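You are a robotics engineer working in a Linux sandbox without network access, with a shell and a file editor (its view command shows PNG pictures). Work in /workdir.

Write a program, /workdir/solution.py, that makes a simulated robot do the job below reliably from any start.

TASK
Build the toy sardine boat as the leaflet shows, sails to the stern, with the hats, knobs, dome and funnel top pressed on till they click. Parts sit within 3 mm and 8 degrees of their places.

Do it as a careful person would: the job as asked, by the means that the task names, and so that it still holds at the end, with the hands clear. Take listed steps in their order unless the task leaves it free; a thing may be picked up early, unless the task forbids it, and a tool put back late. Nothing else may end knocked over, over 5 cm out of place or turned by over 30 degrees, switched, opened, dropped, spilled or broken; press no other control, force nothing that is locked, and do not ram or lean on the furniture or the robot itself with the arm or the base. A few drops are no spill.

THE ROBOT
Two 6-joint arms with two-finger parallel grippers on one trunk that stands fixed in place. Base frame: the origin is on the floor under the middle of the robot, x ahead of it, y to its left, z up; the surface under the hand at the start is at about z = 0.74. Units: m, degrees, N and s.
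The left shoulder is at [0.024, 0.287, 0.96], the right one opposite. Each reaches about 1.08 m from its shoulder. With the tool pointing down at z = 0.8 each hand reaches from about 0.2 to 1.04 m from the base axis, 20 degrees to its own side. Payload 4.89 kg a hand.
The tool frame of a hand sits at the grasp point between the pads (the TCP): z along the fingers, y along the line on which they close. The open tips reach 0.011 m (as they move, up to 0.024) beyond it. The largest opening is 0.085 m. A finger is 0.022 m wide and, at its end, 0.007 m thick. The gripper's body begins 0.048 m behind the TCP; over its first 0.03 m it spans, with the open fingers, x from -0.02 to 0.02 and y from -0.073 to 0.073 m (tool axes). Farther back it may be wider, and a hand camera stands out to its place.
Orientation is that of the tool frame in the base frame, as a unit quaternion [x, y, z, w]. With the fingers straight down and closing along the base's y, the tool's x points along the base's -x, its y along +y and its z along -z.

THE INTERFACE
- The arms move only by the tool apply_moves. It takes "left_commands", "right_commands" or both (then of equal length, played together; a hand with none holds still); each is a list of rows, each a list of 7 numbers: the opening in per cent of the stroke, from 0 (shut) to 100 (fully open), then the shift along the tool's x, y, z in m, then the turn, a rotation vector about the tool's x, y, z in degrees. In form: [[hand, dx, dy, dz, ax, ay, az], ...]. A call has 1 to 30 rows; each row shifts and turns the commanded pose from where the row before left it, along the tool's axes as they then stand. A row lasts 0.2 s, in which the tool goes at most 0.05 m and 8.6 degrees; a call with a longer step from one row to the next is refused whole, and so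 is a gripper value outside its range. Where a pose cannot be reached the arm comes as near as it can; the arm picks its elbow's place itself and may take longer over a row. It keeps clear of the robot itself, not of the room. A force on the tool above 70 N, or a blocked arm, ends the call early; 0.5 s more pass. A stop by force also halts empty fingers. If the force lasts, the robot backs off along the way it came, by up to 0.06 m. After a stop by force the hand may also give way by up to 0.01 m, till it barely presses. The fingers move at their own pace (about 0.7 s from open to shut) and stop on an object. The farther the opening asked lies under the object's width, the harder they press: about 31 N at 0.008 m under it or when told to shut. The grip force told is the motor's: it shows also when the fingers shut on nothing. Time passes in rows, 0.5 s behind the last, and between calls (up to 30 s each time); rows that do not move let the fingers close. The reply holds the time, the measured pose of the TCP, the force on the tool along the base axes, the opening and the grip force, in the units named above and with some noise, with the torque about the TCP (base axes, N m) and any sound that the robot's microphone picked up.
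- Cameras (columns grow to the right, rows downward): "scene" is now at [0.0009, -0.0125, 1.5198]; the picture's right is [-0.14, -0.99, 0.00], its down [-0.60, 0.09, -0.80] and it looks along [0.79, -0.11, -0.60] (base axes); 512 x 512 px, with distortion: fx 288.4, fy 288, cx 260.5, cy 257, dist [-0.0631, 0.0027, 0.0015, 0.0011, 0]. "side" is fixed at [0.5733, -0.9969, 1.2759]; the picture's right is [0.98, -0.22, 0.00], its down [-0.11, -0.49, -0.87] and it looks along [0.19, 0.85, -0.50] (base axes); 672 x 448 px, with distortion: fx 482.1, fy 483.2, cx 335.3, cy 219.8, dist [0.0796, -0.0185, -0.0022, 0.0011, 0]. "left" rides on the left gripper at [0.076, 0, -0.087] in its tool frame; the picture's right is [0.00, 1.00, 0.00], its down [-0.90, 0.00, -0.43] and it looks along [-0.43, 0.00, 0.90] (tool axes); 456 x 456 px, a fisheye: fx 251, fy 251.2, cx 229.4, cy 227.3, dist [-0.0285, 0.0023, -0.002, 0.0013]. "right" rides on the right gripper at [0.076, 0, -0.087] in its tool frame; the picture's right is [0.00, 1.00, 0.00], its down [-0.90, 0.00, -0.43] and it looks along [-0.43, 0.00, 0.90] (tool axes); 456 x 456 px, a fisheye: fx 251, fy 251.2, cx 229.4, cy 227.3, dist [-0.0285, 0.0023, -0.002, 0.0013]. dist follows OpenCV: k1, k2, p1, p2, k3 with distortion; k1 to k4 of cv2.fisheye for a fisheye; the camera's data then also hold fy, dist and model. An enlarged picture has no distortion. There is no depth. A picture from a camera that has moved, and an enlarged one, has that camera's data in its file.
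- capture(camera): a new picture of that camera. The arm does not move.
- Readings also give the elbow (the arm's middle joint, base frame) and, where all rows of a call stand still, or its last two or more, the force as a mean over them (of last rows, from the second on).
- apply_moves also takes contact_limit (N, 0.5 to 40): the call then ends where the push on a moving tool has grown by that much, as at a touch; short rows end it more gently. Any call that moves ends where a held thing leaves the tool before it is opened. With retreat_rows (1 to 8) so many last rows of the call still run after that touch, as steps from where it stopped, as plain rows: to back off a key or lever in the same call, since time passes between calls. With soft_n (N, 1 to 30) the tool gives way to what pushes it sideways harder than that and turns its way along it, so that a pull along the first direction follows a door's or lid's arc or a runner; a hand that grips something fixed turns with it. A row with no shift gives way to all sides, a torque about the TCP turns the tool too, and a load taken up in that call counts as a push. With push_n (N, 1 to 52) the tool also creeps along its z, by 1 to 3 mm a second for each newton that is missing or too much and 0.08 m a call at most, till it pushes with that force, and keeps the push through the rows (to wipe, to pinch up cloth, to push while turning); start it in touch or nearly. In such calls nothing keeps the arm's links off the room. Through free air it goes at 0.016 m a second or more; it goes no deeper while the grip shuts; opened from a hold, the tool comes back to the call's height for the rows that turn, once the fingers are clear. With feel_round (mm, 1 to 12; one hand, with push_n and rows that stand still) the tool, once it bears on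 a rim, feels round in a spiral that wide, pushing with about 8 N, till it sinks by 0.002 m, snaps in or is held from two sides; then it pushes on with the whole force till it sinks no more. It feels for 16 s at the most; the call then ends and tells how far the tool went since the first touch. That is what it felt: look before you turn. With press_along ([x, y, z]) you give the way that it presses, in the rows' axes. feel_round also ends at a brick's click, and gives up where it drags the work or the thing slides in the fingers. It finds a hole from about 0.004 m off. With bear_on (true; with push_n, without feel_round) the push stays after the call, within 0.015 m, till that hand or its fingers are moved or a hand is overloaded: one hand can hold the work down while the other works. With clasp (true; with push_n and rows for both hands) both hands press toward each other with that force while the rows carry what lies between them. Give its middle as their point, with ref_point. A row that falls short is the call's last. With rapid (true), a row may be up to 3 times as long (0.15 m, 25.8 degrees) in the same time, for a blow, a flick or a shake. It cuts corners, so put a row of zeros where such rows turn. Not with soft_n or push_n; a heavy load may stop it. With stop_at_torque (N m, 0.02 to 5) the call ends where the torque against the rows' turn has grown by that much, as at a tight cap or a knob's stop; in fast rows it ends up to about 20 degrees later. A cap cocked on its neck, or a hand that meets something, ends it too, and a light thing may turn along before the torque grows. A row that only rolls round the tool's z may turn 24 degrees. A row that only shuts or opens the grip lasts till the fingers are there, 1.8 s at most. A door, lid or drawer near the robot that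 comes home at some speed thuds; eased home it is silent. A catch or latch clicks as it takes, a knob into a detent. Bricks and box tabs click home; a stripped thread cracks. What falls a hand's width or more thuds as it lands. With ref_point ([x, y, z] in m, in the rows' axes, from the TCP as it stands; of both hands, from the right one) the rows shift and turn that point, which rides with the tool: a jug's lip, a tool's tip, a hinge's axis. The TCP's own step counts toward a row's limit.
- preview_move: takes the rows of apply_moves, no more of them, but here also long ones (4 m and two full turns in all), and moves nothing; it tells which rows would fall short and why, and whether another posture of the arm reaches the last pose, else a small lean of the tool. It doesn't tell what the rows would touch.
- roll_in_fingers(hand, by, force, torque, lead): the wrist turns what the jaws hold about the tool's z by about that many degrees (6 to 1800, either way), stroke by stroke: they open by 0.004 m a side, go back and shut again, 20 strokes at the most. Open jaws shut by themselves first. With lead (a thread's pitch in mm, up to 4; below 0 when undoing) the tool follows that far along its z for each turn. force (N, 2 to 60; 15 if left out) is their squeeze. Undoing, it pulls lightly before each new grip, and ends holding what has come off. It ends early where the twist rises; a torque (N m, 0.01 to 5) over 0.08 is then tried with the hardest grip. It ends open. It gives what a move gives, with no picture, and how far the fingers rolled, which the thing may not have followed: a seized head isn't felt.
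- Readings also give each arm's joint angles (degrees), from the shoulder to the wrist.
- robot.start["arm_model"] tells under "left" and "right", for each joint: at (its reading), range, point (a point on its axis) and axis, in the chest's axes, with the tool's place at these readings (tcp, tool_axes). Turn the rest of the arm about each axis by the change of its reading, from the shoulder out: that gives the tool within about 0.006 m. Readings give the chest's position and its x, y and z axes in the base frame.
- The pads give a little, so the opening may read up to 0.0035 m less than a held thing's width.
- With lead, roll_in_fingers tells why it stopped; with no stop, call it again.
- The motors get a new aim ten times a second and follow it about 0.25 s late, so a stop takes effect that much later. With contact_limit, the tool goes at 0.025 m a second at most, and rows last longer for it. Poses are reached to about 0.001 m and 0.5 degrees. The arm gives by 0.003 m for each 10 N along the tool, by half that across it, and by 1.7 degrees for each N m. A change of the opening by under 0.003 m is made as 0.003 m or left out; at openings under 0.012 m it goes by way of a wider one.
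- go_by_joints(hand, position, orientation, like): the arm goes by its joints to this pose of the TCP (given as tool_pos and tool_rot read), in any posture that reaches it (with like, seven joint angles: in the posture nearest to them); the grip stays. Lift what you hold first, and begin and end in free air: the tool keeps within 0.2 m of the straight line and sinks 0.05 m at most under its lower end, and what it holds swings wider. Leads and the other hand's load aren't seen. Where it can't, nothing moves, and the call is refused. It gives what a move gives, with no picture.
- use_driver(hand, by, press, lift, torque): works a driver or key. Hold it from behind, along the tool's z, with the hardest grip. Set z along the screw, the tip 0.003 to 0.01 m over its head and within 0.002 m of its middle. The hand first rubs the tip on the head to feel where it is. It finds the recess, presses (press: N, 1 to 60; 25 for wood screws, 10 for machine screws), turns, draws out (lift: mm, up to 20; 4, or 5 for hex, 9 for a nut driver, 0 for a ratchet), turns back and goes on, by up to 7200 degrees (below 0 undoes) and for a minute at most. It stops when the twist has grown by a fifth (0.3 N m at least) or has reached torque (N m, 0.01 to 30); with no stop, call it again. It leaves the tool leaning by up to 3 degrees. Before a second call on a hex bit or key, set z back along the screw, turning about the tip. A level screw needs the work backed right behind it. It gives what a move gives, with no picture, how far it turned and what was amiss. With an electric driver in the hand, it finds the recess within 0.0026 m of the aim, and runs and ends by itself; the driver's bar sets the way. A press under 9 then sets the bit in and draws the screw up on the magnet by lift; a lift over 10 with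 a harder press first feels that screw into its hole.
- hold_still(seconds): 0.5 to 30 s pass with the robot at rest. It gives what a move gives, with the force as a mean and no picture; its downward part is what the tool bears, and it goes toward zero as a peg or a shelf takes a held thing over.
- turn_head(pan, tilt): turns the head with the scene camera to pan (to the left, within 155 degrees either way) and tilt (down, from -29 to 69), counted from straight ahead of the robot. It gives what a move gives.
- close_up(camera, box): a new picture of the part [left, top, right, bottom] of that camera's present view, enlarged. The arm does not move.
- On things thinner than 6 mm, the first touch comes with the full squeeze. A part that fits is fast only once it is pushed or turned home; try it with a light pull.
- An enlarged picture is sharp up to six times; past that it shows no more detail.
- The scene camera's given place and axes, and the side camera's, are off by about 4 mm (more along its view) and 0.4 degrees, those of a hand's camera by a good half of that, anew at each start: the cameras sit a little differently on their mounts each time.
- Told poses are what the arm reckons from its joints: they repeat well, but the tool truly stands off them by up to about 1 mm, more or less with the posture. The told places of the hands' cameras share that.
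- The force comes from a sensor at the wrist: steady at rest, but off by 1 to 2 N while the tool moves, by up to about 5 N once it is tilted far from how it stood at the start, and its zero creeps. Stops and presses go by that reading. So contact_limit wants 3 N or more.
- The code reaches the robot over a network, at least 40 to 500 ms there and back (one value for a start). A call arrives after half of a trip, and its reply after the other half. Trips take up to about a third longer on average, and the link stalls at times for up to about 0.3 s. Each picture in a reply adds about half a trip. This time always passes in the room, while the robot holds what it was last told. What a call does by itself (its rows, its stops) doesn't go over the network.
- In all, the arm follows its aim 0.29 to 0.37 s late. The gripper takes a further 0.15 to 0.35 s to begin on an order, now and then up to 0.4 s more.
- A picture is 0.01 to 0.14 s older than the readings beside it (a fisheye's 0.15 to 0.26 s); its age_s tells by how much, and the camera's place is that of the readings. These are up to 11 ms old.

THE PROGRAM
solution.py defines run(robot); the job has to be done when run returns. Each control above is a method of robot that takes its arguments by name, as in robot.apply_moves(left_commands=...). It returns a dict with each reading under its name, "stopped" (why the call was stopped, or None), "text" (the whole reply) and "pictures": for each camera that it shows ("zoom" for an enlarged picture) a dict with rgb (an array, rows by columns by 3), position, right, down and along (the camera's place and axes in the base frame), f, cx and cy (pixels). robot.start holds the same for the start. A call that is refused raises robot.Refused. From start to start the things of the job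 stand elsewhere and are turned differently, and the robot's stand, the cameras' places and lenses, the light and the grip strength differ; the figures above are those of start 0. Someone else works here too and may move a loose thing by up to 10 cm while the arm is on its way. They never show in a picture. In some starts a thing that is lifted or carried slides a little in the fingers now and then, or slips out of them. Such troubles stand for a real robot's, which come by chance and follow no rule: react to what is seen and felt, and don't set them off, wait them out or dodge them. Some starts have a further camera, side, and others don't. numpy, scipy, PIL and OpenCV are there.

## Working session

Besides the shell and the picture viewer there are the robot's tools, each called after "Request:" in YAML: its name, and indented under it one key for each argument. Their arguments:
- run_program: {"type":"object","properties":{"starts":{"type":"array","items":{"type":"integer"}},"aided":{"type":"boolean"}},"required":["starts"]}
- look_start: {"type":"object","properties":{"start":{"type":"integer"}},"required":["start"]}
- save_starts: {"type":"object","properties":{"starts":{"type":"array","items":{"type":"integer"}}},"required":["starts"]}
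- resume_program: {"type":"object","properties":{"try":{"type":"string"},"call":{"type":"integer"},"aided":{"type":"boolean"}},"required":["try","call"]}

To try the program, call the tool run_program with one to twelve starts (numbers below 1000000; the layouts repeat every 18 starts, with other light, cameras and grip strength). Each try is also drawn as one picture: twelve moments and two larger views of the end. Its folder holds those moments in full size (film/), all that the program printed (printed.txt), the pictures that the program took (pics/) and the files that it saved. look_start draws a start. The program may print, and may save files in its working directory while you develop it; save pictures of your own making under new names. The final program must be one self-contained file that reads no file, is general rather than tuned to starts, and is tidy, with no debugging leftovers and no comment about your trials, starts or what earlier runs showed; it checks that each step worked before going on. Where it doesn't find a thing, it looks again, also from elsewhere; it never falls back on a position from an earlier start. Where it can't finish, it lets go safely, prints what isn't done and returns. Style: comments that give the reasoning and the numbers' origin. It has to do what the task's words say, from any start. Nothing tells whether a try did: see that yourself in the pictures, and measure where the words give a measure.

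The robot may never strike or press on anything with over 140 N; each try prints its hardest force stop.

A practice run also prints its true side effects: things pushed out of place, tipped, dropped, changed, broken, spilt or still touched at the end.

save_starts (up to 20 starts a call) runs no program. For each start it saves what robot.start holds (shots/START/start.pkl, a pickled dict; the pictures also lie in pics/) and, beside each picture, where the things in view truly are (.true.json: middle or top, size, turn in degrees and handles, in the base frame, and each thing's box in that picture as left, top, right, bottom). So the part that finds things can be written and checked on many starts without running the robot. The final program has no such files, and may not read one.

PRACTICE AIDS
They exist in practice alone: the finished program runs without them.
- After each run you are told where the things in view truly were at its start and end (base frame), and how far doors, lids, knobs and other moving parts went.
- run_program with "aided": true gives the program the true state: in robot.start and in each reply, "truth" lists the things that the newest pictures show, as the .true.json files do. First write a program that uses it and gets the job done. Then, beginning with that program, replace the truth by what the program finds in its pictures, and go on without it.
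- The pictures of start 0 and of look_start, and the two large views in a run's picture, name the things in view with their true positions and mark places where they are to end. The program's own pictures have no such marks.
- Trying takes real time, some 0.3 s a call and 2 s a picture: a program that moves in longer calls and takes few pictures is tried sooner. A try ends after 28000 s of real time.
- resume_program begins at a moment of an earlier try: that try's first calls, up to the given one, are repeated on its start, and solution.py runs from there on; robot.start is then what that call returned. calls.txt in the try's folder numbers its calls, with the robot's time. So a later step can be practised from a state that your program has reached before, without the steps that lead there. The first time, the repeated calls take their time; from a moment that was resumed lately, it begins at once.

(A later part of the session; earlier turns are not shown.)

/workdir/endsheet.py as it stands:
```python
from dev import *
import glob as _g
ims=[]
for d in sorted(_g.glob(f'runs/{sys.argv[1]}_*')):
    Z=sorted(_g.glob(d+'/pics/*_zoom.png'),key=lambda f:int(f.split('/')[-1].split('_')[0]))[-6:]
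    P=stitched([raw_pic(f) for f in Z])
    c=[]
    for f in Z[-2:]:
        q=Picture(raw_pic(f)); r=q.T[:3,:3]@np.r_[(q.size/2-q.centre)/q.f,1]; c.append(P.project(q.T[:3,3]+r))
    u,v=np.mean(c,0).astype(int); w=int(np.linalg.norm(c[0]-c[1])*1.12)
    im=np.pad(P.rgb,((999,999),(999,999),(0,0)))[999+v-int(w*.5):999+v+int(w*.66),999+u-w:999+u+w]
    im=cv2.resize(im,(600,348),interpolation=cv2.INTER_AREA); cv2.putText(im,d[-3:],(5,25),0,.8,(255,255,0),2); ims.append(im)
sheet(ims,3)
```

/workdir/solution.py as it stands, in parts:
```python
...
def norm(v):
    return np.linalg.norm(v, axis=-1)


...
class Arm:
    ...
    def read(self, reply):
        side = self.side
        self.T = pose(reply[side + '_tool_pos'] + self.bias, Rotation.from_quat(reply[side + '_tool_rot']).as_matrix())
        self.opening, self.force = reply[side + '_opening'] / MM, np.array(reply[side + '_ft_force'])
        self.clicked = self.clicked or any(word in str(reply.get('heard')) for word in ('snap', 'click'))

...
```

Request:
run_program:
  starts: [269,270,271,272,273,274,275,276,277,278,279,280]

```text
start 269: the program ran to its end; ended at 965 s after 419 calls; force stops 0; side effects: none; picture: runs/041_start269/film.png
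truly, at the start (base frame, m): boat hull middle [0.852, 0.052, 0.805], turned 83.0 degrees; boat cabin middle [0.663, 0.209, 0.752], turned 35.0 degrees; boat wheelhouse middle [0.988, 0.094, 0.751], turned -101.0 degrees; wheelhouse roof middle [0.819, 0.585, 0.744], turned 16.0 degrees; boat funnel middle [1.023, 0.386, 0.753], turned -121.0 degrees; red boat lamp middle [0.764, 0.33, 0.749], turned 12.0 degrees; green boat lamp middle [0.736, 0.191, 0.749], turned 16.0 degrees; boat lifebuoy middle [0.655, 0.093, 0.744], turned -77.0 degrees; sardine block middle [0.984, -0.024, 0.749], turned 58.0 degrees; sardine block middle [0.682, -0.267, 0.749], turned -134.0 degrees; toy skipper middle [0.732, -0.177, 0.764], turned -127.0 degrees; toy deckhand middle [0.756, -0.318, 0.764], turned -1.0 degrees; main sail middle [0.93, -0.291, 0.844], turned -151.0 degrees; mizzen sail middle [0.899, 0.309, 0.82], turned 162.0 degrees; funnel top middle [0.73, -0.005, 0.746], turned 179.0 degrees; radar dome middle [0.803, 0.409, 0.751], turned -50.0 degrees
truly, at the end (base frame, m): boat hull middle [0.852, 0.051, 0.805], turned 83.0 degrees; boat cabin middle [0.846, -0.008, 0.794], turned -97.0 degrees; boat wheelhouse middle [0.844, -0.008, 0.817], turned -97.0 degrees; wheelhouse roof middle [0.845, -0.009, 0.832], turned 83.0 degrees; boat funnel middle [0.843, -0.027, 0.849], turned -146.0 degrees; red boat lamp middle [0.826, 0.151, 0.791], turned 7.0 degrees; green boat lamp middle [0.901, 0.142, 0.791], turned 13.0 degrees; boat lifebuoy middle [0.87, 0.2, 0.786], turned -23.0 degrees; sardine block middle [0.858, 0.1, 0.791], turned 83.0 degrees; sardine block middle [0.853, 0.062, 0.791], turned -97.0 degrees; toy skipper middle [0.869, -0.086, 0.806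], turned -30.0 degrees; toy deckhand middle [0.804, -0.078, 0.806], turned 36.0 degrees; main sail middle [0.858, 0.101, 0.874], turned 83.0 degrees; mizzen sail middle [0.828, -0.15, 0.85], turned 83.0 degrees; funnel top middle [0.843, -0.027, 0.868], turned -158.0 degrees; radar dome middle [0.847, 0.011, 0.847], turned -118.0 degrees
Setback: the skipper has slipped.
Setback: the red hat has slipped.
The boat is built.

start 270: the program ran to its end; ended at 960 s after 388 calls; force stops 0; side effects: none; picture: runs/041_start270/film.png
truly, at the start (base frame, m): boat hull middle [0.863, -0.107, 0.805], turned 83.0 degrees; boat cabin middle [0.729, 0.347, 0.752], turned -113.0 degrees; boat wheelhouse middle [0.661, 0.097, 0.751], turned 71.0 degrees; wheelhouse roof middle [0.894, 0.432, 0.744], turned 19.0 degrees; boat funnel middle [0.998, 0.006, 0.753], turned 25.0 degrees; red boat lamp middle [0.711, -0.015, 0.749], turned -17.0 degrees; green boat lamp middle [0.69, -0.321, 0.749], turned 142.0 degrees; boat lifebuoy middle [0.68, -0.27, 0.744], turned -88.0 degrees; sardine block middle [0.738, -0.146, 0.749], turned -7.0 degrees; sardine block middle [0.717, -0.418, 0.749], turned 18.0 degrees; toy skipper middle [0.654, -0.565, 0.764], turned 73.0 degrees; toy deckhand middle [0.866, -0.541, 0.764], turned 128.0 degrees; main sail middle [0.866, -0.419, 0.844], turned 171.0 degrees; mizzen sail middle [0.896, 0.172, 0.82], turned 180.0 degrees; funnel top middle [0.744, 0.068, 0.746], turned 173.0 degrees; radar dome middle [0.706, -0.065, 0.751], turned -72.0 degrees
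truly, at the end (base frame, m): boat hull middle [0.862, -0.108, 0.805], turned 83.0 degrees; boat cabin middle [0.855, -0.168, 0.794], turned -97.0 degrees; boat wheelhouse middle [0.855, -0.168, 0.817], turned 82.0 degrees; wheelhouse roof middle [0.854, -0.168, 0.832], turned 83.0 degrees; boat funnel middle [0.852, -0.187, 0.849], turned 96.0 degrees; red boat lamp middle [0.837, -0.008, 0.791], turned -21.0 degrees; green boat lamp middle [0.912, -0.018, 0.791], turned 169.0 degrees; boat lifebuoy middle [0.882, 0.042, 0.786], turned -96.0 degrees; sardine block middle [0.868, -0.06, 0.791], turned 82.0 degrees; sardine block middle [0.863, -0.097, 0.791], turned 83.0 degrees; toy skipper middle [0.878, -0.245, 0.806], turned 16.0 degrees; toy deckhand middle [0.813, -0.236, 0.806], turned -177.0 degrees; main sail middle [0.87, -0.059, 0.874], turned 83.0 degrees; mizzen sail middle [0.836, -0.309, 0.85], turned 83.0 degrees; funnel top middle [0.852, -0.186, 0.868], turned 152.0 degrees; radar dome middle [0.857, -0.149, 0.847], turned -51.0 degrees
Setback: the cabin is not where it was seen.
The boat is built.

start 271: the program ran to its end; ended at 1361 s after 487 calls; force stops 0; side effects: none; picture: runs/041_start271/film.png
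truly, at the start (base frame, m): boat hull middle [0.925, -0.091, 0.805], turned -83.0 degrees; boat cabin middle [0.708, 0.332, 0.752], turned 102.0 degrees; boat wheelhouse middle [0.921, 0.408, 0.751], turned -106.0 degrees; wheelhouse roof middle [0.722, 0.124, 0.744], turned 42.0 degrees; boat funnel middle [0.777, 0.364, 0.753], turned -176.0 degrees; red boat lamp middle [0.988, 0.199, 0.749], turned 94.0 degrees; green boat lamp middle [0.689, -0.167, 0.749], turned 5.0 degrees; boat lifebuoy middle [0.746, -0.251, 0.744], turned 68.0 degrees; sardine block middle [0.746, -0.022, 0.749], turned 101.0 degrees; sardine block middle [0.644, -0.263, 0.749], turned 85.0 degrees; toy skipper middle [0.855, -0.557, 0.764], turned 147.0 degrees; toy deckhand middle [0.675, -0.551, 0.764], turned 44.0 degrees; main sail middle [0.806, -0.368, 0.844], turned -161.0 degrees; mizzen sail middle [0.856, 0.271, 0.82], turned 172.0 degrees; funnel top middle [0.718, 0.416, 0.746], turned -116.0 degrees; radar dome middle [0.793, 0.199, 0.751], turned -70.0 degrees
truly, at the end (base frame, m): boat hull middle [0.925, -0.09, 0.805], turned -83.0 degrees; boat cabin middle [0.918, -0.031, 0.794], turned 97.0 degrees; boat wheelhouse middle [0.917, -0.03, 0.817], turned -83.0 degrees; wheelhouse roof middle [0.917, -0.031, 0.832], turned 97.0 degrees; boat funnel middle [0.916, -0.012, 0.849], turned 157.0 degrees; red boat lamp middle [0.974, -0.181, 0.791], turned 67.0 degrees; green boat lamp middle [0.899, -0.19, 0.791], turned -5.0 degrees; boat lifebuoy middle [0.944, -0.239, 0.786], turned 120.0 degrees; sardine block middle [0.931, -0.138, 0.791], turned -83.0 degrees; sardine block middle [0.927, -0.101, 0.791], turned -83.0 degrees; toy skipper middle [0.876, 0.038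, 0.806], turned 138.0 degrees; toy deckhand middle [0.942, 0.047, 0.806], turned -113.0 degrees; main sail middle [0.931, -0.139, 0.874], turned -83.0 degrees; mizzen sail middle [0.901, 0.111, 0.85], turned -83.0 degrees; funnel top middle [0.916, -0.012, 0.868], turned -156.0 degrees; radar dome middle [0.92, -0.05, 0.847], turned -52.0 degrees
Setback: the red hat has slipped.
Setback: the red hat has slipped.
The boat is built.

start 272: the program ran to its end; ended at 774 s after 372 calls; force stops 0; side effects: none; picture: runs/041_start272/film.png
truly, at the start (base frame, m): boat hull middle [0.905, 0.232, 0.805], turned 92.0 degrees; boat cabin middle [0.674, 0.704, 0.752], turned 74.0 degrees; boat wheelhouse middle [0.983, 0.598, 0.751], turned -141.0 degrees; wheelhouse roof middle [0.788, 0.605, 0.744], turned 21.0 degrees; boat funnel middle [0.751, 0.201, 0.753], turned -106.0 degrees; red boat lamp middle [0.762, 0.51, 0.749], turned 144.0 degrees; green boat lamp middle [0.71, 0.035, 0.749], turned 115.0 degrees; boat lifebuoy middle [0.736, 0.415, 0.744], turned 64.0 degrees; sardine block middle [0.974, -0.088, 0.749], turned -83.0 degrees; sardine block middle [0.774, 0.283, 0.749], turned 12.0 degrees; toy skipper middle [0.673, -0.02, 0.764], turned -117.0 degrees; toy deckhand middle [1.005, -0.013, 0.764], turned 160.0 degrees; main sail middle [0.864, -0.107, 0.844], turned 175.0 degrees; mizzen sail middle [0.863, 0.493, 0.82], turned 176.0 degrees; funnel top middle [0.654, 0.491, 0.746], turned -120.0 degrees; radar dome middle [0.746, 0.153, 0.751], turned 20.0 degrees
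truly, at the end (base frame, m): boat hull middle [0.905, 0.235, 0.805], turned 92.0 degrees; boat cabin middle [0.907, 0.175, 0.794], turned -88.0 degrees; boat wheelhouse middle [0.907, 0.175, 0.817], turned 92.0 degrees; wheelhouse roof middle [0.908, 0.175, 0.832], turned -88.0 degrees; boat funnel middle [0.908, 0.156, 0.849], turned -163.0 degrees; red boat lamp middle [0.863, 0.329, 0.791], turned 123.0 degrees; green boat lamp middle [0.939, 0.332, 0.791], turned 117.0 degrees; boat lifebuoy middle [0.899, 0.384, 0.786], turned 97.0 degrees; sardine block middle [0.905, 0.246, 0.791], turned -88.0 degrees; sardine block middle [0.903, 0.283, 0.791], turned -88.0 degrees; toy skipper middle [0.943, 0.102, 0.806], turned -161.0 degrees; toy deckhand middle [0.877, 0.099, 0.806], turned 158.0 degrees; main sail middle [0.904, 0.284, 0.875], turned 93.0 degrees; mizzen sail middle [0.912, 0.032, 0.85], turned 92.0 degrees; funnel top middle [0.908, 0.156, 0.868], turned -119.0 degrees; radar dome middle [0.906, 0.194, 0.847], turned 2.0 degrees
The boat is built.

start 273: the program ran to its end; ended at 895 s after 373 calls; force stops 0; side effects: none; picture: runs/041_start273/film.png
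truly, at the start (base frame, m): boat hull middle [0.888, 0.025, 0.805], turned -89.0 degrees; boat cabin middle [0.707, 0.128, 0.752], turned 107.0 degrees; boat wheelhouse middle [1.009, 0.388, 0.751], turned 171.0 degrees; wheelhouse roof middle [0.873, 0.449, 0.744], turned -142.0 degrees; boat funnel middle [0.757, 0.265, 0.753], turned 158.0 degrees; red boat lamp middle [0.675, -0.049, 0.749], turned -149.0 degrees; green boat lamp middle [0.741, -0.301, 0.749], turned -166.0 degrees; boat lifebuoy middle [0.724, -0.093, 0.744], turned -25.0 degrees; sardine block middle [0.988, -0.272, 0.749], turned -11.0 degrees; sardine block middle [0.686, -0.311, 0.749], turned 100.0 degrees; toy skipper middle [0.658, -0.189, 0.764], turned 71.0 degrees; toy deckhand middle [0.745, -0.369, 0.764], turned -28.0 degrees; main sail middle [0.875, -0.321, 0.844], turned 173.0 degrees; mizzen sail middle [0.823, 0.336, 0.82], turned 170.0 degrees; funnel top middle [0.91, 0.288, 0.746], turned -135.0 degrees; radar dome middle [0.74, 0.036, 0.751], turned -176.0 degrees
truly, at the end (base frame, m): boat hull middle [0.888, 0.025, 0.805], turned -89.0 degrees; boat cabin middle [0.888, 0.086, 0.794], turned 91.0 degrees; boat wheelhouse middle [0.887, 0.086, 0.817], turned 91.0 degrees; wheelhouse roof middle [0.887, 0.086, 0.832], turned 91.0 degrees; boat funnel middle [0.887, 0.104, 0.849], turned 144.0 degrees; red boat lamp middle [0.927, -0.07, 0.791], turned -150.0 degrees; green boat lamp middle [0.851, -0.072, 0.791], turned 165.0 degrees; boat lifebuoy middle [0.89, -0.125, 0.786], turned 6.0 degrees; sardine block middle [0.888, -0.023, 0.791], turned 91.0 degrees; sardine block middle [0.888, 0.014, 0.791], turned -89.0 degrees; toy skipper middle [0.853, 0.159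, 0.806], turned 39.0 degrees; toy deckhand middle [0.919, 0.159, 0.806], turned -59.0 degrees; main sail middle [0.889, -0.024, 0.874], turned -89.0 degrees; mizzen sail middle [0.885, 0.228, 0.85], turned -89.0 degrees; funnel top middle [0.887, 0.104, 0.868], turned -70.0 degrees; radar dome middle [0.887, 0.066, 0.847], turned 137.0 degrees
The boat is built.

start 274: the program ran to its end; ended at 814 s after 378 calls; force stops 0; side effects: none; picture: runs/041_start274/film.png
truly, at the start (base frame, m): boat hull middle [0.872, -0.046, 0.805], turned -92.0 degrees; boat cabin middle [0.672, 0.266, 0.752], turned -50.0 degrees; boat wheelhouse middle [0.69, 0.384, 0.751], turned 27.0 degrees; wheelhouse roof middle [0.81, 0.384, 0.744], turned 166.0 degrees; boat funnel middle [0.868, 0.525, 0.753], turned 102.0 degrees; red boat lamp middle [0.736, -0.125, 0.749], turned -18.0 degrees; green boat lamp middle [0.69, 0.01, 0.749], turned -22.0 degrees; boat lifebuoy middle [0.762, 0.006, 0.744], turned 1.0 degrees; sardine block middle [0.706, -0.193, 0.749], turned -111.0 degrees; sardine block middle [0.745, 0.089, 0.749], turned 63.0 degrees; toy skipper middle [0.93, -0.479, 0.764], turned 68.0 degrees; toy deckhand middle [0.803, -0.41, 0.764], turned -174.0 degrees; main sail middle [0.992, -0.382, 0.844], turned -157.0 degrees; mizzen sail middle [0.877, 0.275, 0.82], turned 167.0 degrees; funnel top middle [0.899, 0.204, 0.746], turned -67.0 degrees; radar dome middle [0.669, 0.156, 0.751], turned 16.0 degrees
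truly, at the end (base frame, m): boat hull middle [0.872, -0.045, 0.805], turned -92.0 degrees; boat cabin middle [0.874, 0.015, 0.794], turned -92.0 degrees; boat wheelhouse middle [0.875, 0.015, 0.817], turned -92.0 degrees; wheelhouse roof middle [0.874, 0.015, 0.832], turned 88.0 degrees; boat funnel middle [0.875, 0.033, 0.849], turned 73.0 degrees; red boat lamp middle [0.907, -0.143, 0.791], turned -38.0 degrees; green boat lamp middle [0.831, -0.14, 0.791], turned -36.0 degrees; boat lifebuoy middle [0.868, -0.196, 0.786], turned 30.0 degrees; sardine block middle [0.872, -0.057, 0.791], turned -92.0 degrees; sardine block middle [0.87, -0.094, 0.791], turned 88.0 degrees; toy skipper middle [0.843, 0.09, 0.806], turned 36.0 degrees; toy deckhand middle [0.909, 0.088, 0.806], turned 166.0 degrees; main sail middle [0.87, -0.095, 0.874], turned -92.0 degrees; mizzen sail middle [0.879, 0.157, 0.85], turned -93.0 degrees; funnel top middle [0.875, 0.034, 0.868], turned -163.0 degrees; radar dome middle [0.874, -0.004, 0.847], turned 38.0 degrees
The boat is built.

start 275: the program ran to its end; ended at 837 s after 371 calls; force stops 0; side effects: none; picture: runs/041_start275/film.png
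truly, at the start (base frame, m): boat hull middle [0.93, 0.043, 0.805], turned -94.0 degrees; boat cabin middle [0.924, 0.461, 0.752], turned 37.0 degrees; boat wheelhouse middle [0.745, 0.29, 0.751], turned -156.0 degrees; wheelhouse roof middle [0.67, 0.421, 0.744], turned -164.0 degrees; boat funnel middle [0.736, 0.212, 0.753], turned -44.0 degrees; red boat lamp middle [0.85, 0.373, 0.749], turned 131.0 degrees; green boat lamp middle [0.797, 0.158, 0.749], turned -164.0 degrees; boat lifebuoy middle [0.738, 0.156, 0.744], turned 1.0 degrees; sardine block middle [0.754, -0.364, 0.749], turned 159.0 degrees; sardine block middle [0.954, -0.239, 0.749], turned 154.0 degrees; toy skipper middle [0.759, 0.057, 0.764], turned 175.0 degrees; toy deckhand middle [0.722, -0.052, 0.764], turned -26.0 degrees; main sail middle [0.788, -0.28, 0.844], turned 149.0 degrees; mizzen sail middle [0.974, 0.352, 0.82], turned -176.0 degrees; funnel top middle [0.679, 0.163, 0.746], turned 5.0 degrees; radar dome middle [0.807, -0.091, 0.751], turned -55.0 degrees
truly, at the end (base frame, m): boat hull middle [0.931, 0.043, 0.805], turned -95.0 degrees; boat cabin middle [0.936, 0.103, 0.794], turned 86.0 degrees; boat wheelhouse middle [0.935, 0.102, 0.817], turned -94.0 degrees; wheelhouse roof middle [0.936, 0.104, 0.832], turned -95.0 degrees; boat funnel middle [0.938, 0.122, 0.849], turned -52.0 degrees; red boat lamp middle [0.961, -0.055, 0.791], turned 91.0 degrees; green boat lamp middle [0.885, -0.05, 0.791], turned 176.0 degrees; boat lifebuoy middle [0.918, -0.107, 0.786], turned 10.0 degrees; sardine block middle [0.927, -0.006, 0.791], turned -95.0 degrees; sardine block middle [0.929, 0.032, 0.791], turned -95.0 degrees; toy skipper middle [0.908, 0.18, 0.806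], turned 111.0 degrees; toy deckhand middle [0.975, 0.174, 0.806], turned -74.0 degrees; main sail middle [0.927, -0.006, 0.874], turned -95.0 degrees; mizzen sail middle [0.947, 0.245, 0.85], turned -95.0 degrees; funnel top middle [0.937, 0.122, 0.868], turned 7.0 degrees; radar dome middle [0.934, 0.084, 0.847], turned -83.0 degrees
The boat is built.

start 276: the program ran to its end; ended at 811 s after 373 calls; force stops 0; side effects: none; picture: runs/041_start276/film.png
truly, at the start (base frame, m): boat hull middle [0.893, 0.074, 0.805], turned -91.0 degrees; boat cabin middle [0.711, 0.509, 0.752], turned -117.0 degrees; boat wheelhouse middle [1.052, 0.423, 0.751], turned -125.0 degrees; wheelhouse roof middle [0.707, 0.119, 0.744], turned 24.0 degrees; boat funnel middle [0.798, 0.53, 0.753], turned 31.0 degrees; red boat lamp middle [0.686, 0.244, 0.749], turned -136.0 degrees; green boat lamp middle [0.768, -0.066, 0.749], turned -114.0 degrees; boat lifebuoy middle [0.737, -0.015, 0.744], turned -110.0 degrees; sardine block middle [0.837, -0.257, 0.749], turned 91.0 degrees; sardine block middle [0.801, -0.192, 0.749], turned 79.0 degrees; toy skipper middle [0.717, -0.279, 0.764], turned 11.0 degrees; toy deckhand middle [0.801, 0.006, 0.764], turned 1.0 degrees; main sail middle [0.938, -0.354, 0.844], turned -157.0 degrees; mizzen sail middle [0.852, 0.354, 0.82], turned 167.0 degrees; funnel top middle [0.751, 0.217, 0.746], turned -112.0 degrees; radar dome middle [0.773, 0.429, 0.751], turned 34.0 degrees
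truly, at the end (base frame, m): boat hull middle [0.893, 0.074, 0.805], turned -91.0 degrees; boat cabin middle [0.894, 0.134, 0.794], turned -91.0 degrees; boat wheelhouse middle [0.894, 0.134, 0.817], turned -91.0 degrees; wheelhouse roof middle [0.894, 0.135, 0.832], turned -91.0 degrees; boat funnel middle [0.895, 0.153, 0.849], turned -2.0 degrees; red boat lamp middle [0.929, -0.023, 0.791], turned -154.0 degrees; green boat lamp middle [0.853, -0.021, 0.791], turned -108.0 degrees; boat lifebuoy middle [0.89, -0.076, 0.786], turned -80.0 degrees; sardine block middle [0.893, 0.025, 0.791], turned -91.0 degrees; sardine block middle [0.894, 0.063, 0.791], turned -91.0 degrees; toy skipper middle [0.863, 0.209, 0.806], turned 10.0 degrees; toy deckhand middle [0.928, 0.207, 0.806], turned 43.0 degrees; main sail middle [0.894, 0.025, 0.874], turned -91.0 degrees; mizzen sail middle [0.897, 0.277, 0.85], turned -91.0 degrees; funnel top middle [0.894, 0.153, 0.868], turned -107.0 degrees; radar dome middle [0.894, 0.115, 0.847], turned -28.0 degrees
The boat is built.

start 277: the program ran to its end; ended at 1136 s after 492 calls; force stops 0; side effects: none; picture: runs/041_start277/film.png
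truly, at the start (base frame, m): boat hull middle [0.947, 0.143, 0.805], turned 93.0 degrees; boat cabin middle [0.746, 0.524, 0.752], turned 15.0 degrees; boat wheelhouse middle [0.719, 0.385, 0.751], turned 159.0 degrees; wheelhouse roof middle [0.858, 0.529, 0.744], turned -153.0 degrees; boat funnel middle [0.794, 0.038, 0.753], turned -8.0 degrees; red boat lamp middle [0.802, 0.213, 0.749], turned -21.0 degrees; green boat lamp middle [0.716, 0.237, 0.749], turned 41.0 degrees; boat lifebuoy middle [0.717, 0.142, 0.744], turned -93.0 degrees; sardine block middle [0.84, -0.131, 0.749], turned 39.0 degrees; sardine block middle [0.905, -0.335, 0.749], turned -27.0 degrees; toy skipper middle [0.778, -0.406, 0.764], turned -157.0 degrees; toy deckhand middle [0.84, 0.121, 0.764], turned 35.0 degrees; main sail middle [1.012, -0.182, 0.844], turned 145.0 degrees; mizzen sail middle [0.878, 0.403, 0.82], turned 168.0 degrees; funnel top middle [0.747, 0.62, 0.746], turned -88.0 degrees; radar dome middle [0.705, 0.307, 0.751], turned 86.0 degrees
truly, at the end (base frame, m): boat hull middle [0.947, 0.142, 0.805], turned 93.0 degrees; boat cabin middle [0.951, 0.082, 0.794], turned 93.0 degrees; boat wheelhouse middle [0.95, 0.082, 0.817], turned 93.0 degrees; wheelhouse roof middle [0.951, 0.082, 0.832], turned -87.0 degrees; boat funnel middle [0.951, 0.064, 0.849], turned -13.0 degrees; red boat lamp middle [0.904, 0.236, 0.791], turned 0.0 degrees; green boat lamp middle [0.98, 0.24, 0.791], turned 26.0 degrees; boat lifebuoy middle [0.938, 0.292, 0.786], turned -120.0 degrees; sardine block middle [0.944, 0.19, 0.791], turned -87.0 degrees; sardine block middle [0.947, 0.154, 0.791], turned -87.0 degrees; toy skipper middle [0.988, 0.01, 0.806], turned -90.0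 degrees; toy deckhand middle [0.922, 0.007, 0.806], turned 53.0 degrees; main sail middle [0.946, 0.191, 0.874], turned 93.0 degrees; mizzen sail middle [0.958, -0.06, 0.85], turned 93.0 degrees; funnel top middle [0.951, 0.063, 0.868], turned -153.0 degrees; radar dome middle [0.949, 0.101, 0.847], turned 33.0 degrees
Setback: the fore sardine block is not where it was seen.
Setback: the red hat has slipped.
Setback: the blue knob has slipped.
The boat is built.

start 278: the program ran to its end; ended at 856 s after 372 calls; force stops 0; side effects: none; picture: runs/041_start278/film.png
truly, at the start (base frame, m): boat hull middle [0.902, 0.122, 0.805], turned -94.0 degrees; boat cabin middle [0.719, 0.438, 0.752], turned 173.0 degrees; boat wheelhouse middle [0.721, 0.152, 0.751], turned -113.0 degrees; wheelhouse roof middle [0.704, 0.275, 0.744], turned 45.0 degrees; boat funnel middle [0.735, 0.565, 0.753], turned 170.0 degrees; red boat lamp middle [0.788, 0.375, 0.749], turned 111.0 degrees; green boat lamp middle [0.659, 0.135, 0.749], turned -127.0 degrees; boat lifebuoy middle [0.701, 0.03, 0.744], turned 31.0 degrees; sardine block middle [0.734, -0.271, 0.749], turned 13.0 degrees; sardine block middle [0.711, -0.075, 0.749], turned 152.0 degrees; toy skipper middle [0.797, -0.006, 0.764], turned -29.0 degrees; toy deckhand middle [0.72, -0.368, 0.764], turned -37.0 degrees; main sail middle [0.938, -0.174, 0.844], turned 170.0 degrees; mizzen sail middle [0.855, 0.447, 0.82], turned 159.0 degrees; funnel top middle [0.913, 0.527, 0.746], turned 176.0 degrees; radar dome middle [0.679, 0.373, 0.751], turned -72.0 degrees
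truly, at the end (base frame, m): boat hull middle [0.902, 0.124, 0.805], turned -94.0 degrees; boat cabin middle [0.906, 0.184, 0.794], turned 86.0 degrees; boat wheelhouse middle [0.906, 0.184, 0.817], turned 86.0 degrees; wheelhouse roof middle [0.906, 0.184, 0.832], turned -94.0 degrees; boat funnel middle [0.907, 0.203, 0.849], turned 131.0 degrees; red boat lamp middle [0.934, 0.026, 0.791], turned 93.0 degrees; green boat lamp middle [0.857, 0.031, 0.791], turned -131.0 degrees; boat lifebuoy middle [0.892, -0.025, 0.786], turned -94.0 degrees; sardine block middle [0.899, 0.076, 0.791], turned -94.0 degrees; sardine block middle [0.901, 0.113, 0.791], turned 86.0 degrees; toy skipper middle [0.878, 0.26, 0.806], turned -108.0 degrees; toy deckhand middle [0.944, 0.255, 0.806], turned -89.0 degrees; main sail middle [0.899, 0.075, 0.874], turned -94.0 degrees; mizzen sail middle [0.915, 0.326, 0.85], turned -94.0 degrees; funnel top middle [0.907, 0.203, 0.868], turned 154.0 degrees; radar dome middle [0.905, 0.165, 0.847], turned -49.0 degrees
The boat is built.

start 279: the program ran to its end; ended at 888 s after 395 calls; force stops 0; side effects: none; picture: runs/041_start279/film.png
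truly, at the start (base frame, m): boat hull middle [0.914, 0.073, 0.805], turned -73.0 degrees; boat cabin middle [0.709, 0.373, 0.752], turned 94.0 degrees; boat wheelhouse middle [0.738, 0.118, 0.751], turned -158.0 degrees; wheelhouse roof middle [0.807, 0.391, 0.744], turned -79.0 degrees; boat funnel middle [0.693, 0.508, 0.753], turned -91.0 degrees; red boat lamp middle [0.678, 0.185, 0.749], turned -66.0 degrees; green boat lamp middle [0.712, -0.241, 0.749], turned -77.0 degrees; boat lifebuoy middle [0.71, -0.152, 0.744], turned -38.0 degrees; sardine block middle [0.755, -0.321, 0.749], turned 58.0 degrees; sardine block middle [0.851, -0.19, 0.749], turned 43.0 degrees; toy skipper middle [0.746, -0.05, 0.764], turned 164.0 degrees; toy deckhand middle [0.671, -0.352, 0.764], turned 22.0 degrees; main sail middle [1.042, -0.204, 0.844], turned -142.0 degrees; mizzen sail middle [0.957, 0.366, 0.82], turned -154.0 degrees; funnel top middle [0.636, 0.311, 0.746], turned -124.0 degrees; radar dome middle [0.718, 0.008, 0.751], turned 136.0 degrees
truly, at the end (base frame, m): boat hull middle [0.914, 0.073, 0.805], turned -73.0 degrees; boat cabin middle [0.896, 0.131, 0.794], turned 107.0 degrees; boat wheelhouse middle [0.896, 0.131, 0.817], turned 107.0 degrees; wheelhouse roof middle [0.896, 0.131, 0.832], turned -73.0 degrees; boat funnel middle [0.892, 0.149, 0.849], turned -102.0 degrees; red boat lamp middle [0.978, -0.008, 0.791], turned -60.0 degrees; green boat lamp middle [0.905, -0.029, 0.791], turned -61.0 degrees; boat lifebuoy middle [0.957, -0.071, 0.786], turned -38.0 degrees; sardine block middle [0.917, 0.062, 0.791], turned 107.0 degrees; sardine block middle [0.928, 0.027, 0.791], turned 107.0 degrees; toy skipper middle [0.844, 0.193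, 0.806], turned 134.0 degrees; toy deckhand middle [0.907, 0.211, 0.806], turned 23.0 degrees; main sail middle [0.929, 0.026, 0.874], turned -73.0 degrees; mizzen sail middle [0.856, 0.267, 0.85], turned -74.0 degrees; funnel top middle [0.891, 0.149, 0.868], turned -138.0 degrees; radar dome middle [0.902, 0.113, 0.847], turned -159.0 degrees
The boat is built.

start 280: the program ran to its end; ended at 1048 s after 397 calls; force stops 0; side effects: none; picture: runs/041_start280/film.png
truly, at the start (base frame, m): boat hull middle [0.942, -0.003, 0.805], turned -90.0 degrees; boat cabin middle [1.007, 0.363, 0.752], turned 5.0 degrees; boat wheelhouse middle [0.752, -0.025, 0.751], turned -85.0 degrees; wheelhouse roof middle [0.772, 0.377, 0.744], turned -136.0 degrees; boat funnel middle [0.717, 0.275, 0.753], turned -126.0 degrees; red boat lamp middle [0.768, 0.264, 0.749], turned 141.0 degrees; green boat lamp middle [0.76, -0.158, 0.749], turned -61.0 degrees; boat lifebuoy middle [0.702, -0.273, 0.744], turned -134.0 degrees; sardine block middle [0.696, -0.146, 0.749], turned -63.0 degrees; sardine block middle [0.821, -0.127, 0.749], turned 125.0 degrees; toy skipper middle [0.771, -0.285, 0.764], turned 66.0 degrees; toy deckhand middle [0.996, -0.24, 0.764], turned 129.0 degrees; main sail middle [0.953, -0.351, 0.844], turned -160.0 degrees; mizzen sail middle [0.768, 0.196, 0.82], turned -175.0 degrees; funnel top middle [0.645, 0.018, 0.746], turned -143.0 degrees; radar dome middle [0.846, -0.057, 0.751], turned -50.0 degrees
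truly, at the end (base frame, m): boat hull middle [0.942, -0.003, 0.805], turned -90.0 degrees; boat cabin middle [0.943, 0.058, 0.794], turned -90.0 degrees; boat wheelhouse middle [0.942, 0.058, 0.817], turned -90.0 degrees; wheelhouse roof middle [0.942, 0.058, 0.832], turned -90.0 degrees; boat funnel middle [0.942, 0.077, 0.849], turned -151.0 degrees; red boat lamp middle [0.979, -0.099, 0.791], turned -153.0 degrees; green boat lamp middle [0.904, -0.099, 0.791], turned -44.0 degrees; boat lifebuoy middle [0.941, -0.153, 0.786], turned 104.0 degrees; sardine block middle [0.942, -0.014, 0.791], turned -90.0 degrees; sardine block middle [0.942, -0.051, 0.791], turned -90.0 degrees; toy skipper middle [0.91, 0.132, 0.806], turned 50.0 degrees; toy deckhand middle [0.976, 0.131, 0.806], turned 98.0 degrees; main sail middle [0.942, -0.052, 0.874], turned -90.0 degrees; mizzen sail middle [0.943, 0.2, 0.85], turned -90.0 degrees; funnel top middle [0.943, 0.076, 0.868], turned -106.0 degrees; radar dome middle [0.942, 0.038, 0.847], turned 18.0 degrees
Setback: the funnel top is not where it was seen.
The boat is built.
```

```bash
cd /workdir && cmp solution.py runs/041_start280/solution.py && cmp solution.py final_039.py && echo same && cat runs/041_*/printed.txt | sort | uniq -c && python3 endsheet.py 041 && cp v/a.png v/end041.png && cat > meas.py <<'E'
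import numpy as np
# true end poses (mm, degrees) as the run reported them: hull; cabin, wheelhouse, roof, funnel, red, green, buoy, block, block, skipper, deckhand, main, mizzen, top, dome; yaws of the non-round ones
D={
269:((852,51,83),[846,-8,844,-8,845,-9,843,-27,826,151,901,142,870,200,858,100,853,62,869,-86,804,-78,858,101,828,-150,843,-27,847,11],[-97,-97,83,83,-97,83,83]),
270:((862,-108,83),[855,-168,855,-168,854,-168,852,-187,837,-8,912,-18,882,42,868,-60,863,-97,878,-245,813,-236,870,-59,836,-309,852,-186,857,-149],[-97,82,83,82,83,83,83]),
271:((925,-90,-83),[918,-31,917,-30,917,-31,916,-12,974,-181,899,-190,944,-239,931,-138,927,-101,876,38,942,47,931,-139,901,111,916,-12,920,-50],[97,-83,97,-83,-83,-83,-83]),
272:((905,235,92),[907,175,907,175,908,175,908,156,863,329,939,332,899,384,905,246,903,283,943,102,877,99,904,284,912,32,908,156,906,194],[-88,92,-88,-88,-88,93,92]),
273:((888,25,-89),[888,86,887,86,887,86,887,104,927,-70,851,-72,890,-125,888,-23,888,14,853,159,919,159,889,-24,885,228,887,104,887,66],[91,91,91,91,-89,-89,-89]),
274:((872,-45,-92),[874,15,875,15,874,15,875,33,907,-143,831,-140,868,-196,872,-57,870,-94,843,90,909,88,870,-95,879,157,875,34,874,-4],[-92,-92,88,-92,88,-92,-93]),
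275:((931,43,-95),[936,103,935,102,936,104,938,122,961,-55,885,-50,918,-107,927,-6,929,32,908,180,975,174,927,-6,947,245,937,122,934,84],[86,-94,-95,-95,-95,-95,-95]),
276:((893,74,-91),[894,134,894,134,894,135,895,153,929,-23,853,-21,890,-76,893,25,894,63,863,209,928,207,894,25,897,277,894,153,894,115],[-91]*7),
277:((947,142,93),[951,82,950,82,951,82,951,64,904,236,980,240,938,292,944,190,947,154,988,10,922,7,946,191,958,-60,951,63,949,101],[93,93,-87,-87,-87,93,93]),
278:((902,124,-94),[906,184,906,184,906,184,907,203,934,26,857,31,892,-25,899,76,901,113,878,260,944,255,899,75,915,326,907,203,905,165],[86,86,-94,-94,86,-94,-94]),
279:((914,73,-73),[896,131,896,131,896,131,892,149,978,-8,905,-29,957,-71,917,62,928,27,844,193,907,211,929,26,856,267,891,149,902,113],[107,107,-73,107,107,-73,-74]),
280:((942,-3,-90),[943,58,942,58,942,58,942,77,979,-99,904,-99,941,-153,942,-14,942,-51,910,132,976,131,942,-52,943,200,943,76,942,38],[-90]*7)}
S=np.array([(-60,0)]*3+[(-79,0),(96,38),(96,-38),(150,0),(11.5,0),(48.5,0),(-134,-33),(-134,33),(49.8,0),(-202.3,0),(-79,0),(-41,0)])
for s,((x,y,a),P,Y) in D.items():
    best=None
    for t in np.radians(a+np.linspace(-.5,.5,11)):  # the yaw is told to a whole degree
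        Q=(np.reshape(P,(-1,2))-(x,y))@np.array([[np.cos(t),-np.sin(t)],[np.sin(t),np.cos(t)]]); Q[7:9]=Q[7:9][np.argsort(Q[7:9,0])]
        e=np.linalg.norm(Q-S,axis=1)
        if best is None or (e**2).sum()<(best**2).sum(): best=e
    print(s,'worst %.1f mm'%best.max(),'turn',max([abs((v-a+90)%180-90) for v in Y[:5]]+[abs((v-a+180)%360-180) for v in Y[5:]]))
E
python3 meas.py
```

```text
same
      1 Setback: the blue knob has slipped.
      1 Setback: the cabin is not where it was seen.
      1 Setback: the fore sardine block is not where it was seen.
      1 Setback: the funnel top is not where it was seen.
      4 Setback: the red hat has slipped.
      1 Setback: the skipper has slipped.
     12 The boat is built.
269 worst 1.2 mm turn 0
270 worst 1.7 mm turn 1
271 worst 1.0 mm turn 0
272 worst 1.1 mm turn 1
273 worst 1.3 mm turn 0
274 worst 1.5 mm turn 1
275 worst 1.2 mm turn 1
276 worst 2.1 mm turn 0
277 worst 1.9 mm turn 0
278 worst 0.8 mm turn 0
279 worst 1.1 mm turn 1
280 worst 1.2 mm turn 0
```

View /workdir/v/end041.png

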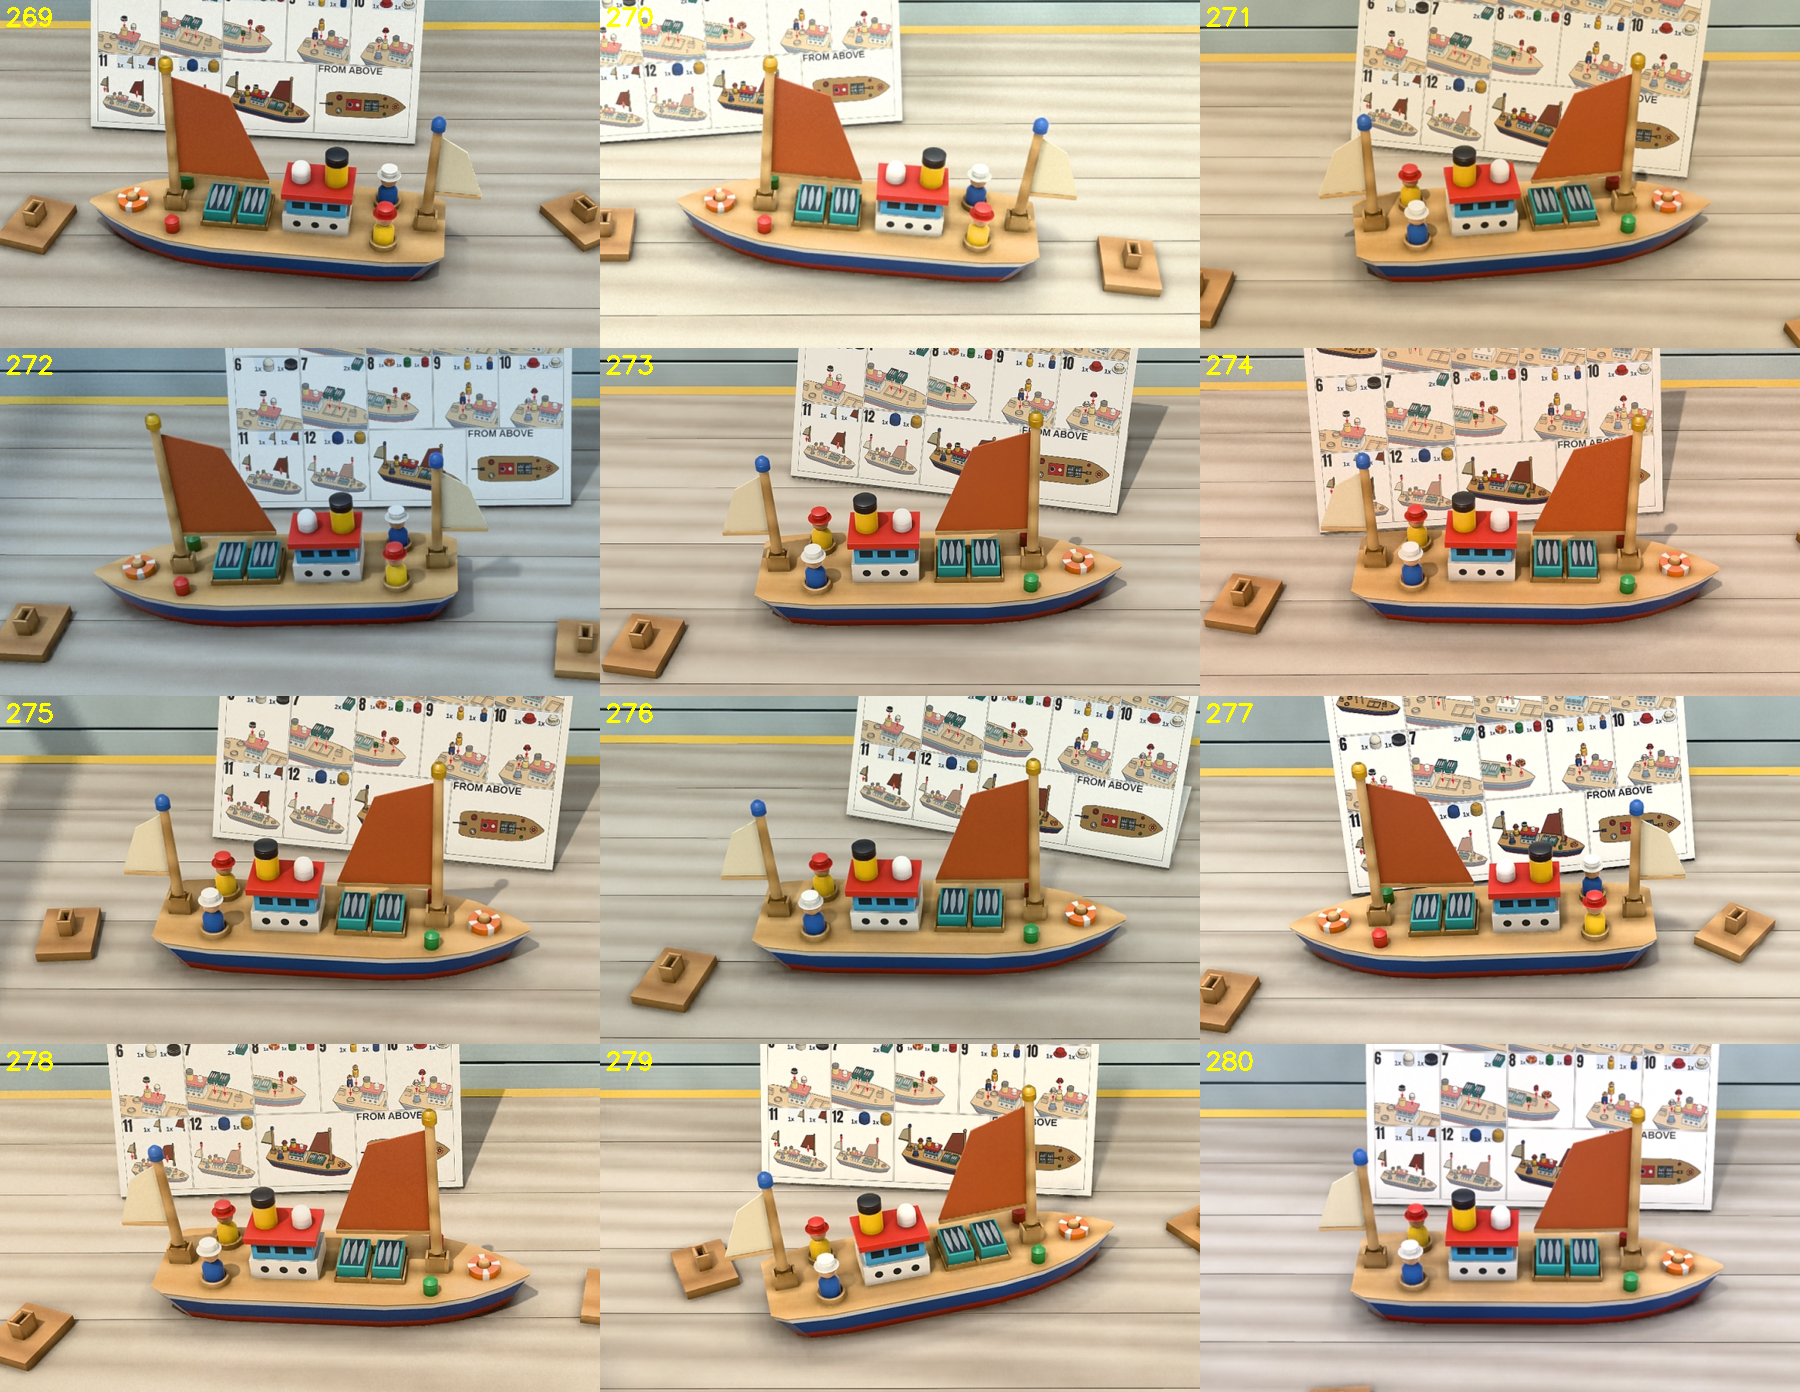

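```bash
cd /workdir && ls -l solution.py && f=$(find . -name 'final_039.py' | head -1) && echo "$f" && cmp solution.py "$f" && echo identical && python3 -c "import ast;ast.parse(open('solution.py').read());print('parses')"
```

```text
-rw-r--r-- 1 agent agent 129369 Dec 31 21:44 solution.py
./final_039.py
identical
parses
```

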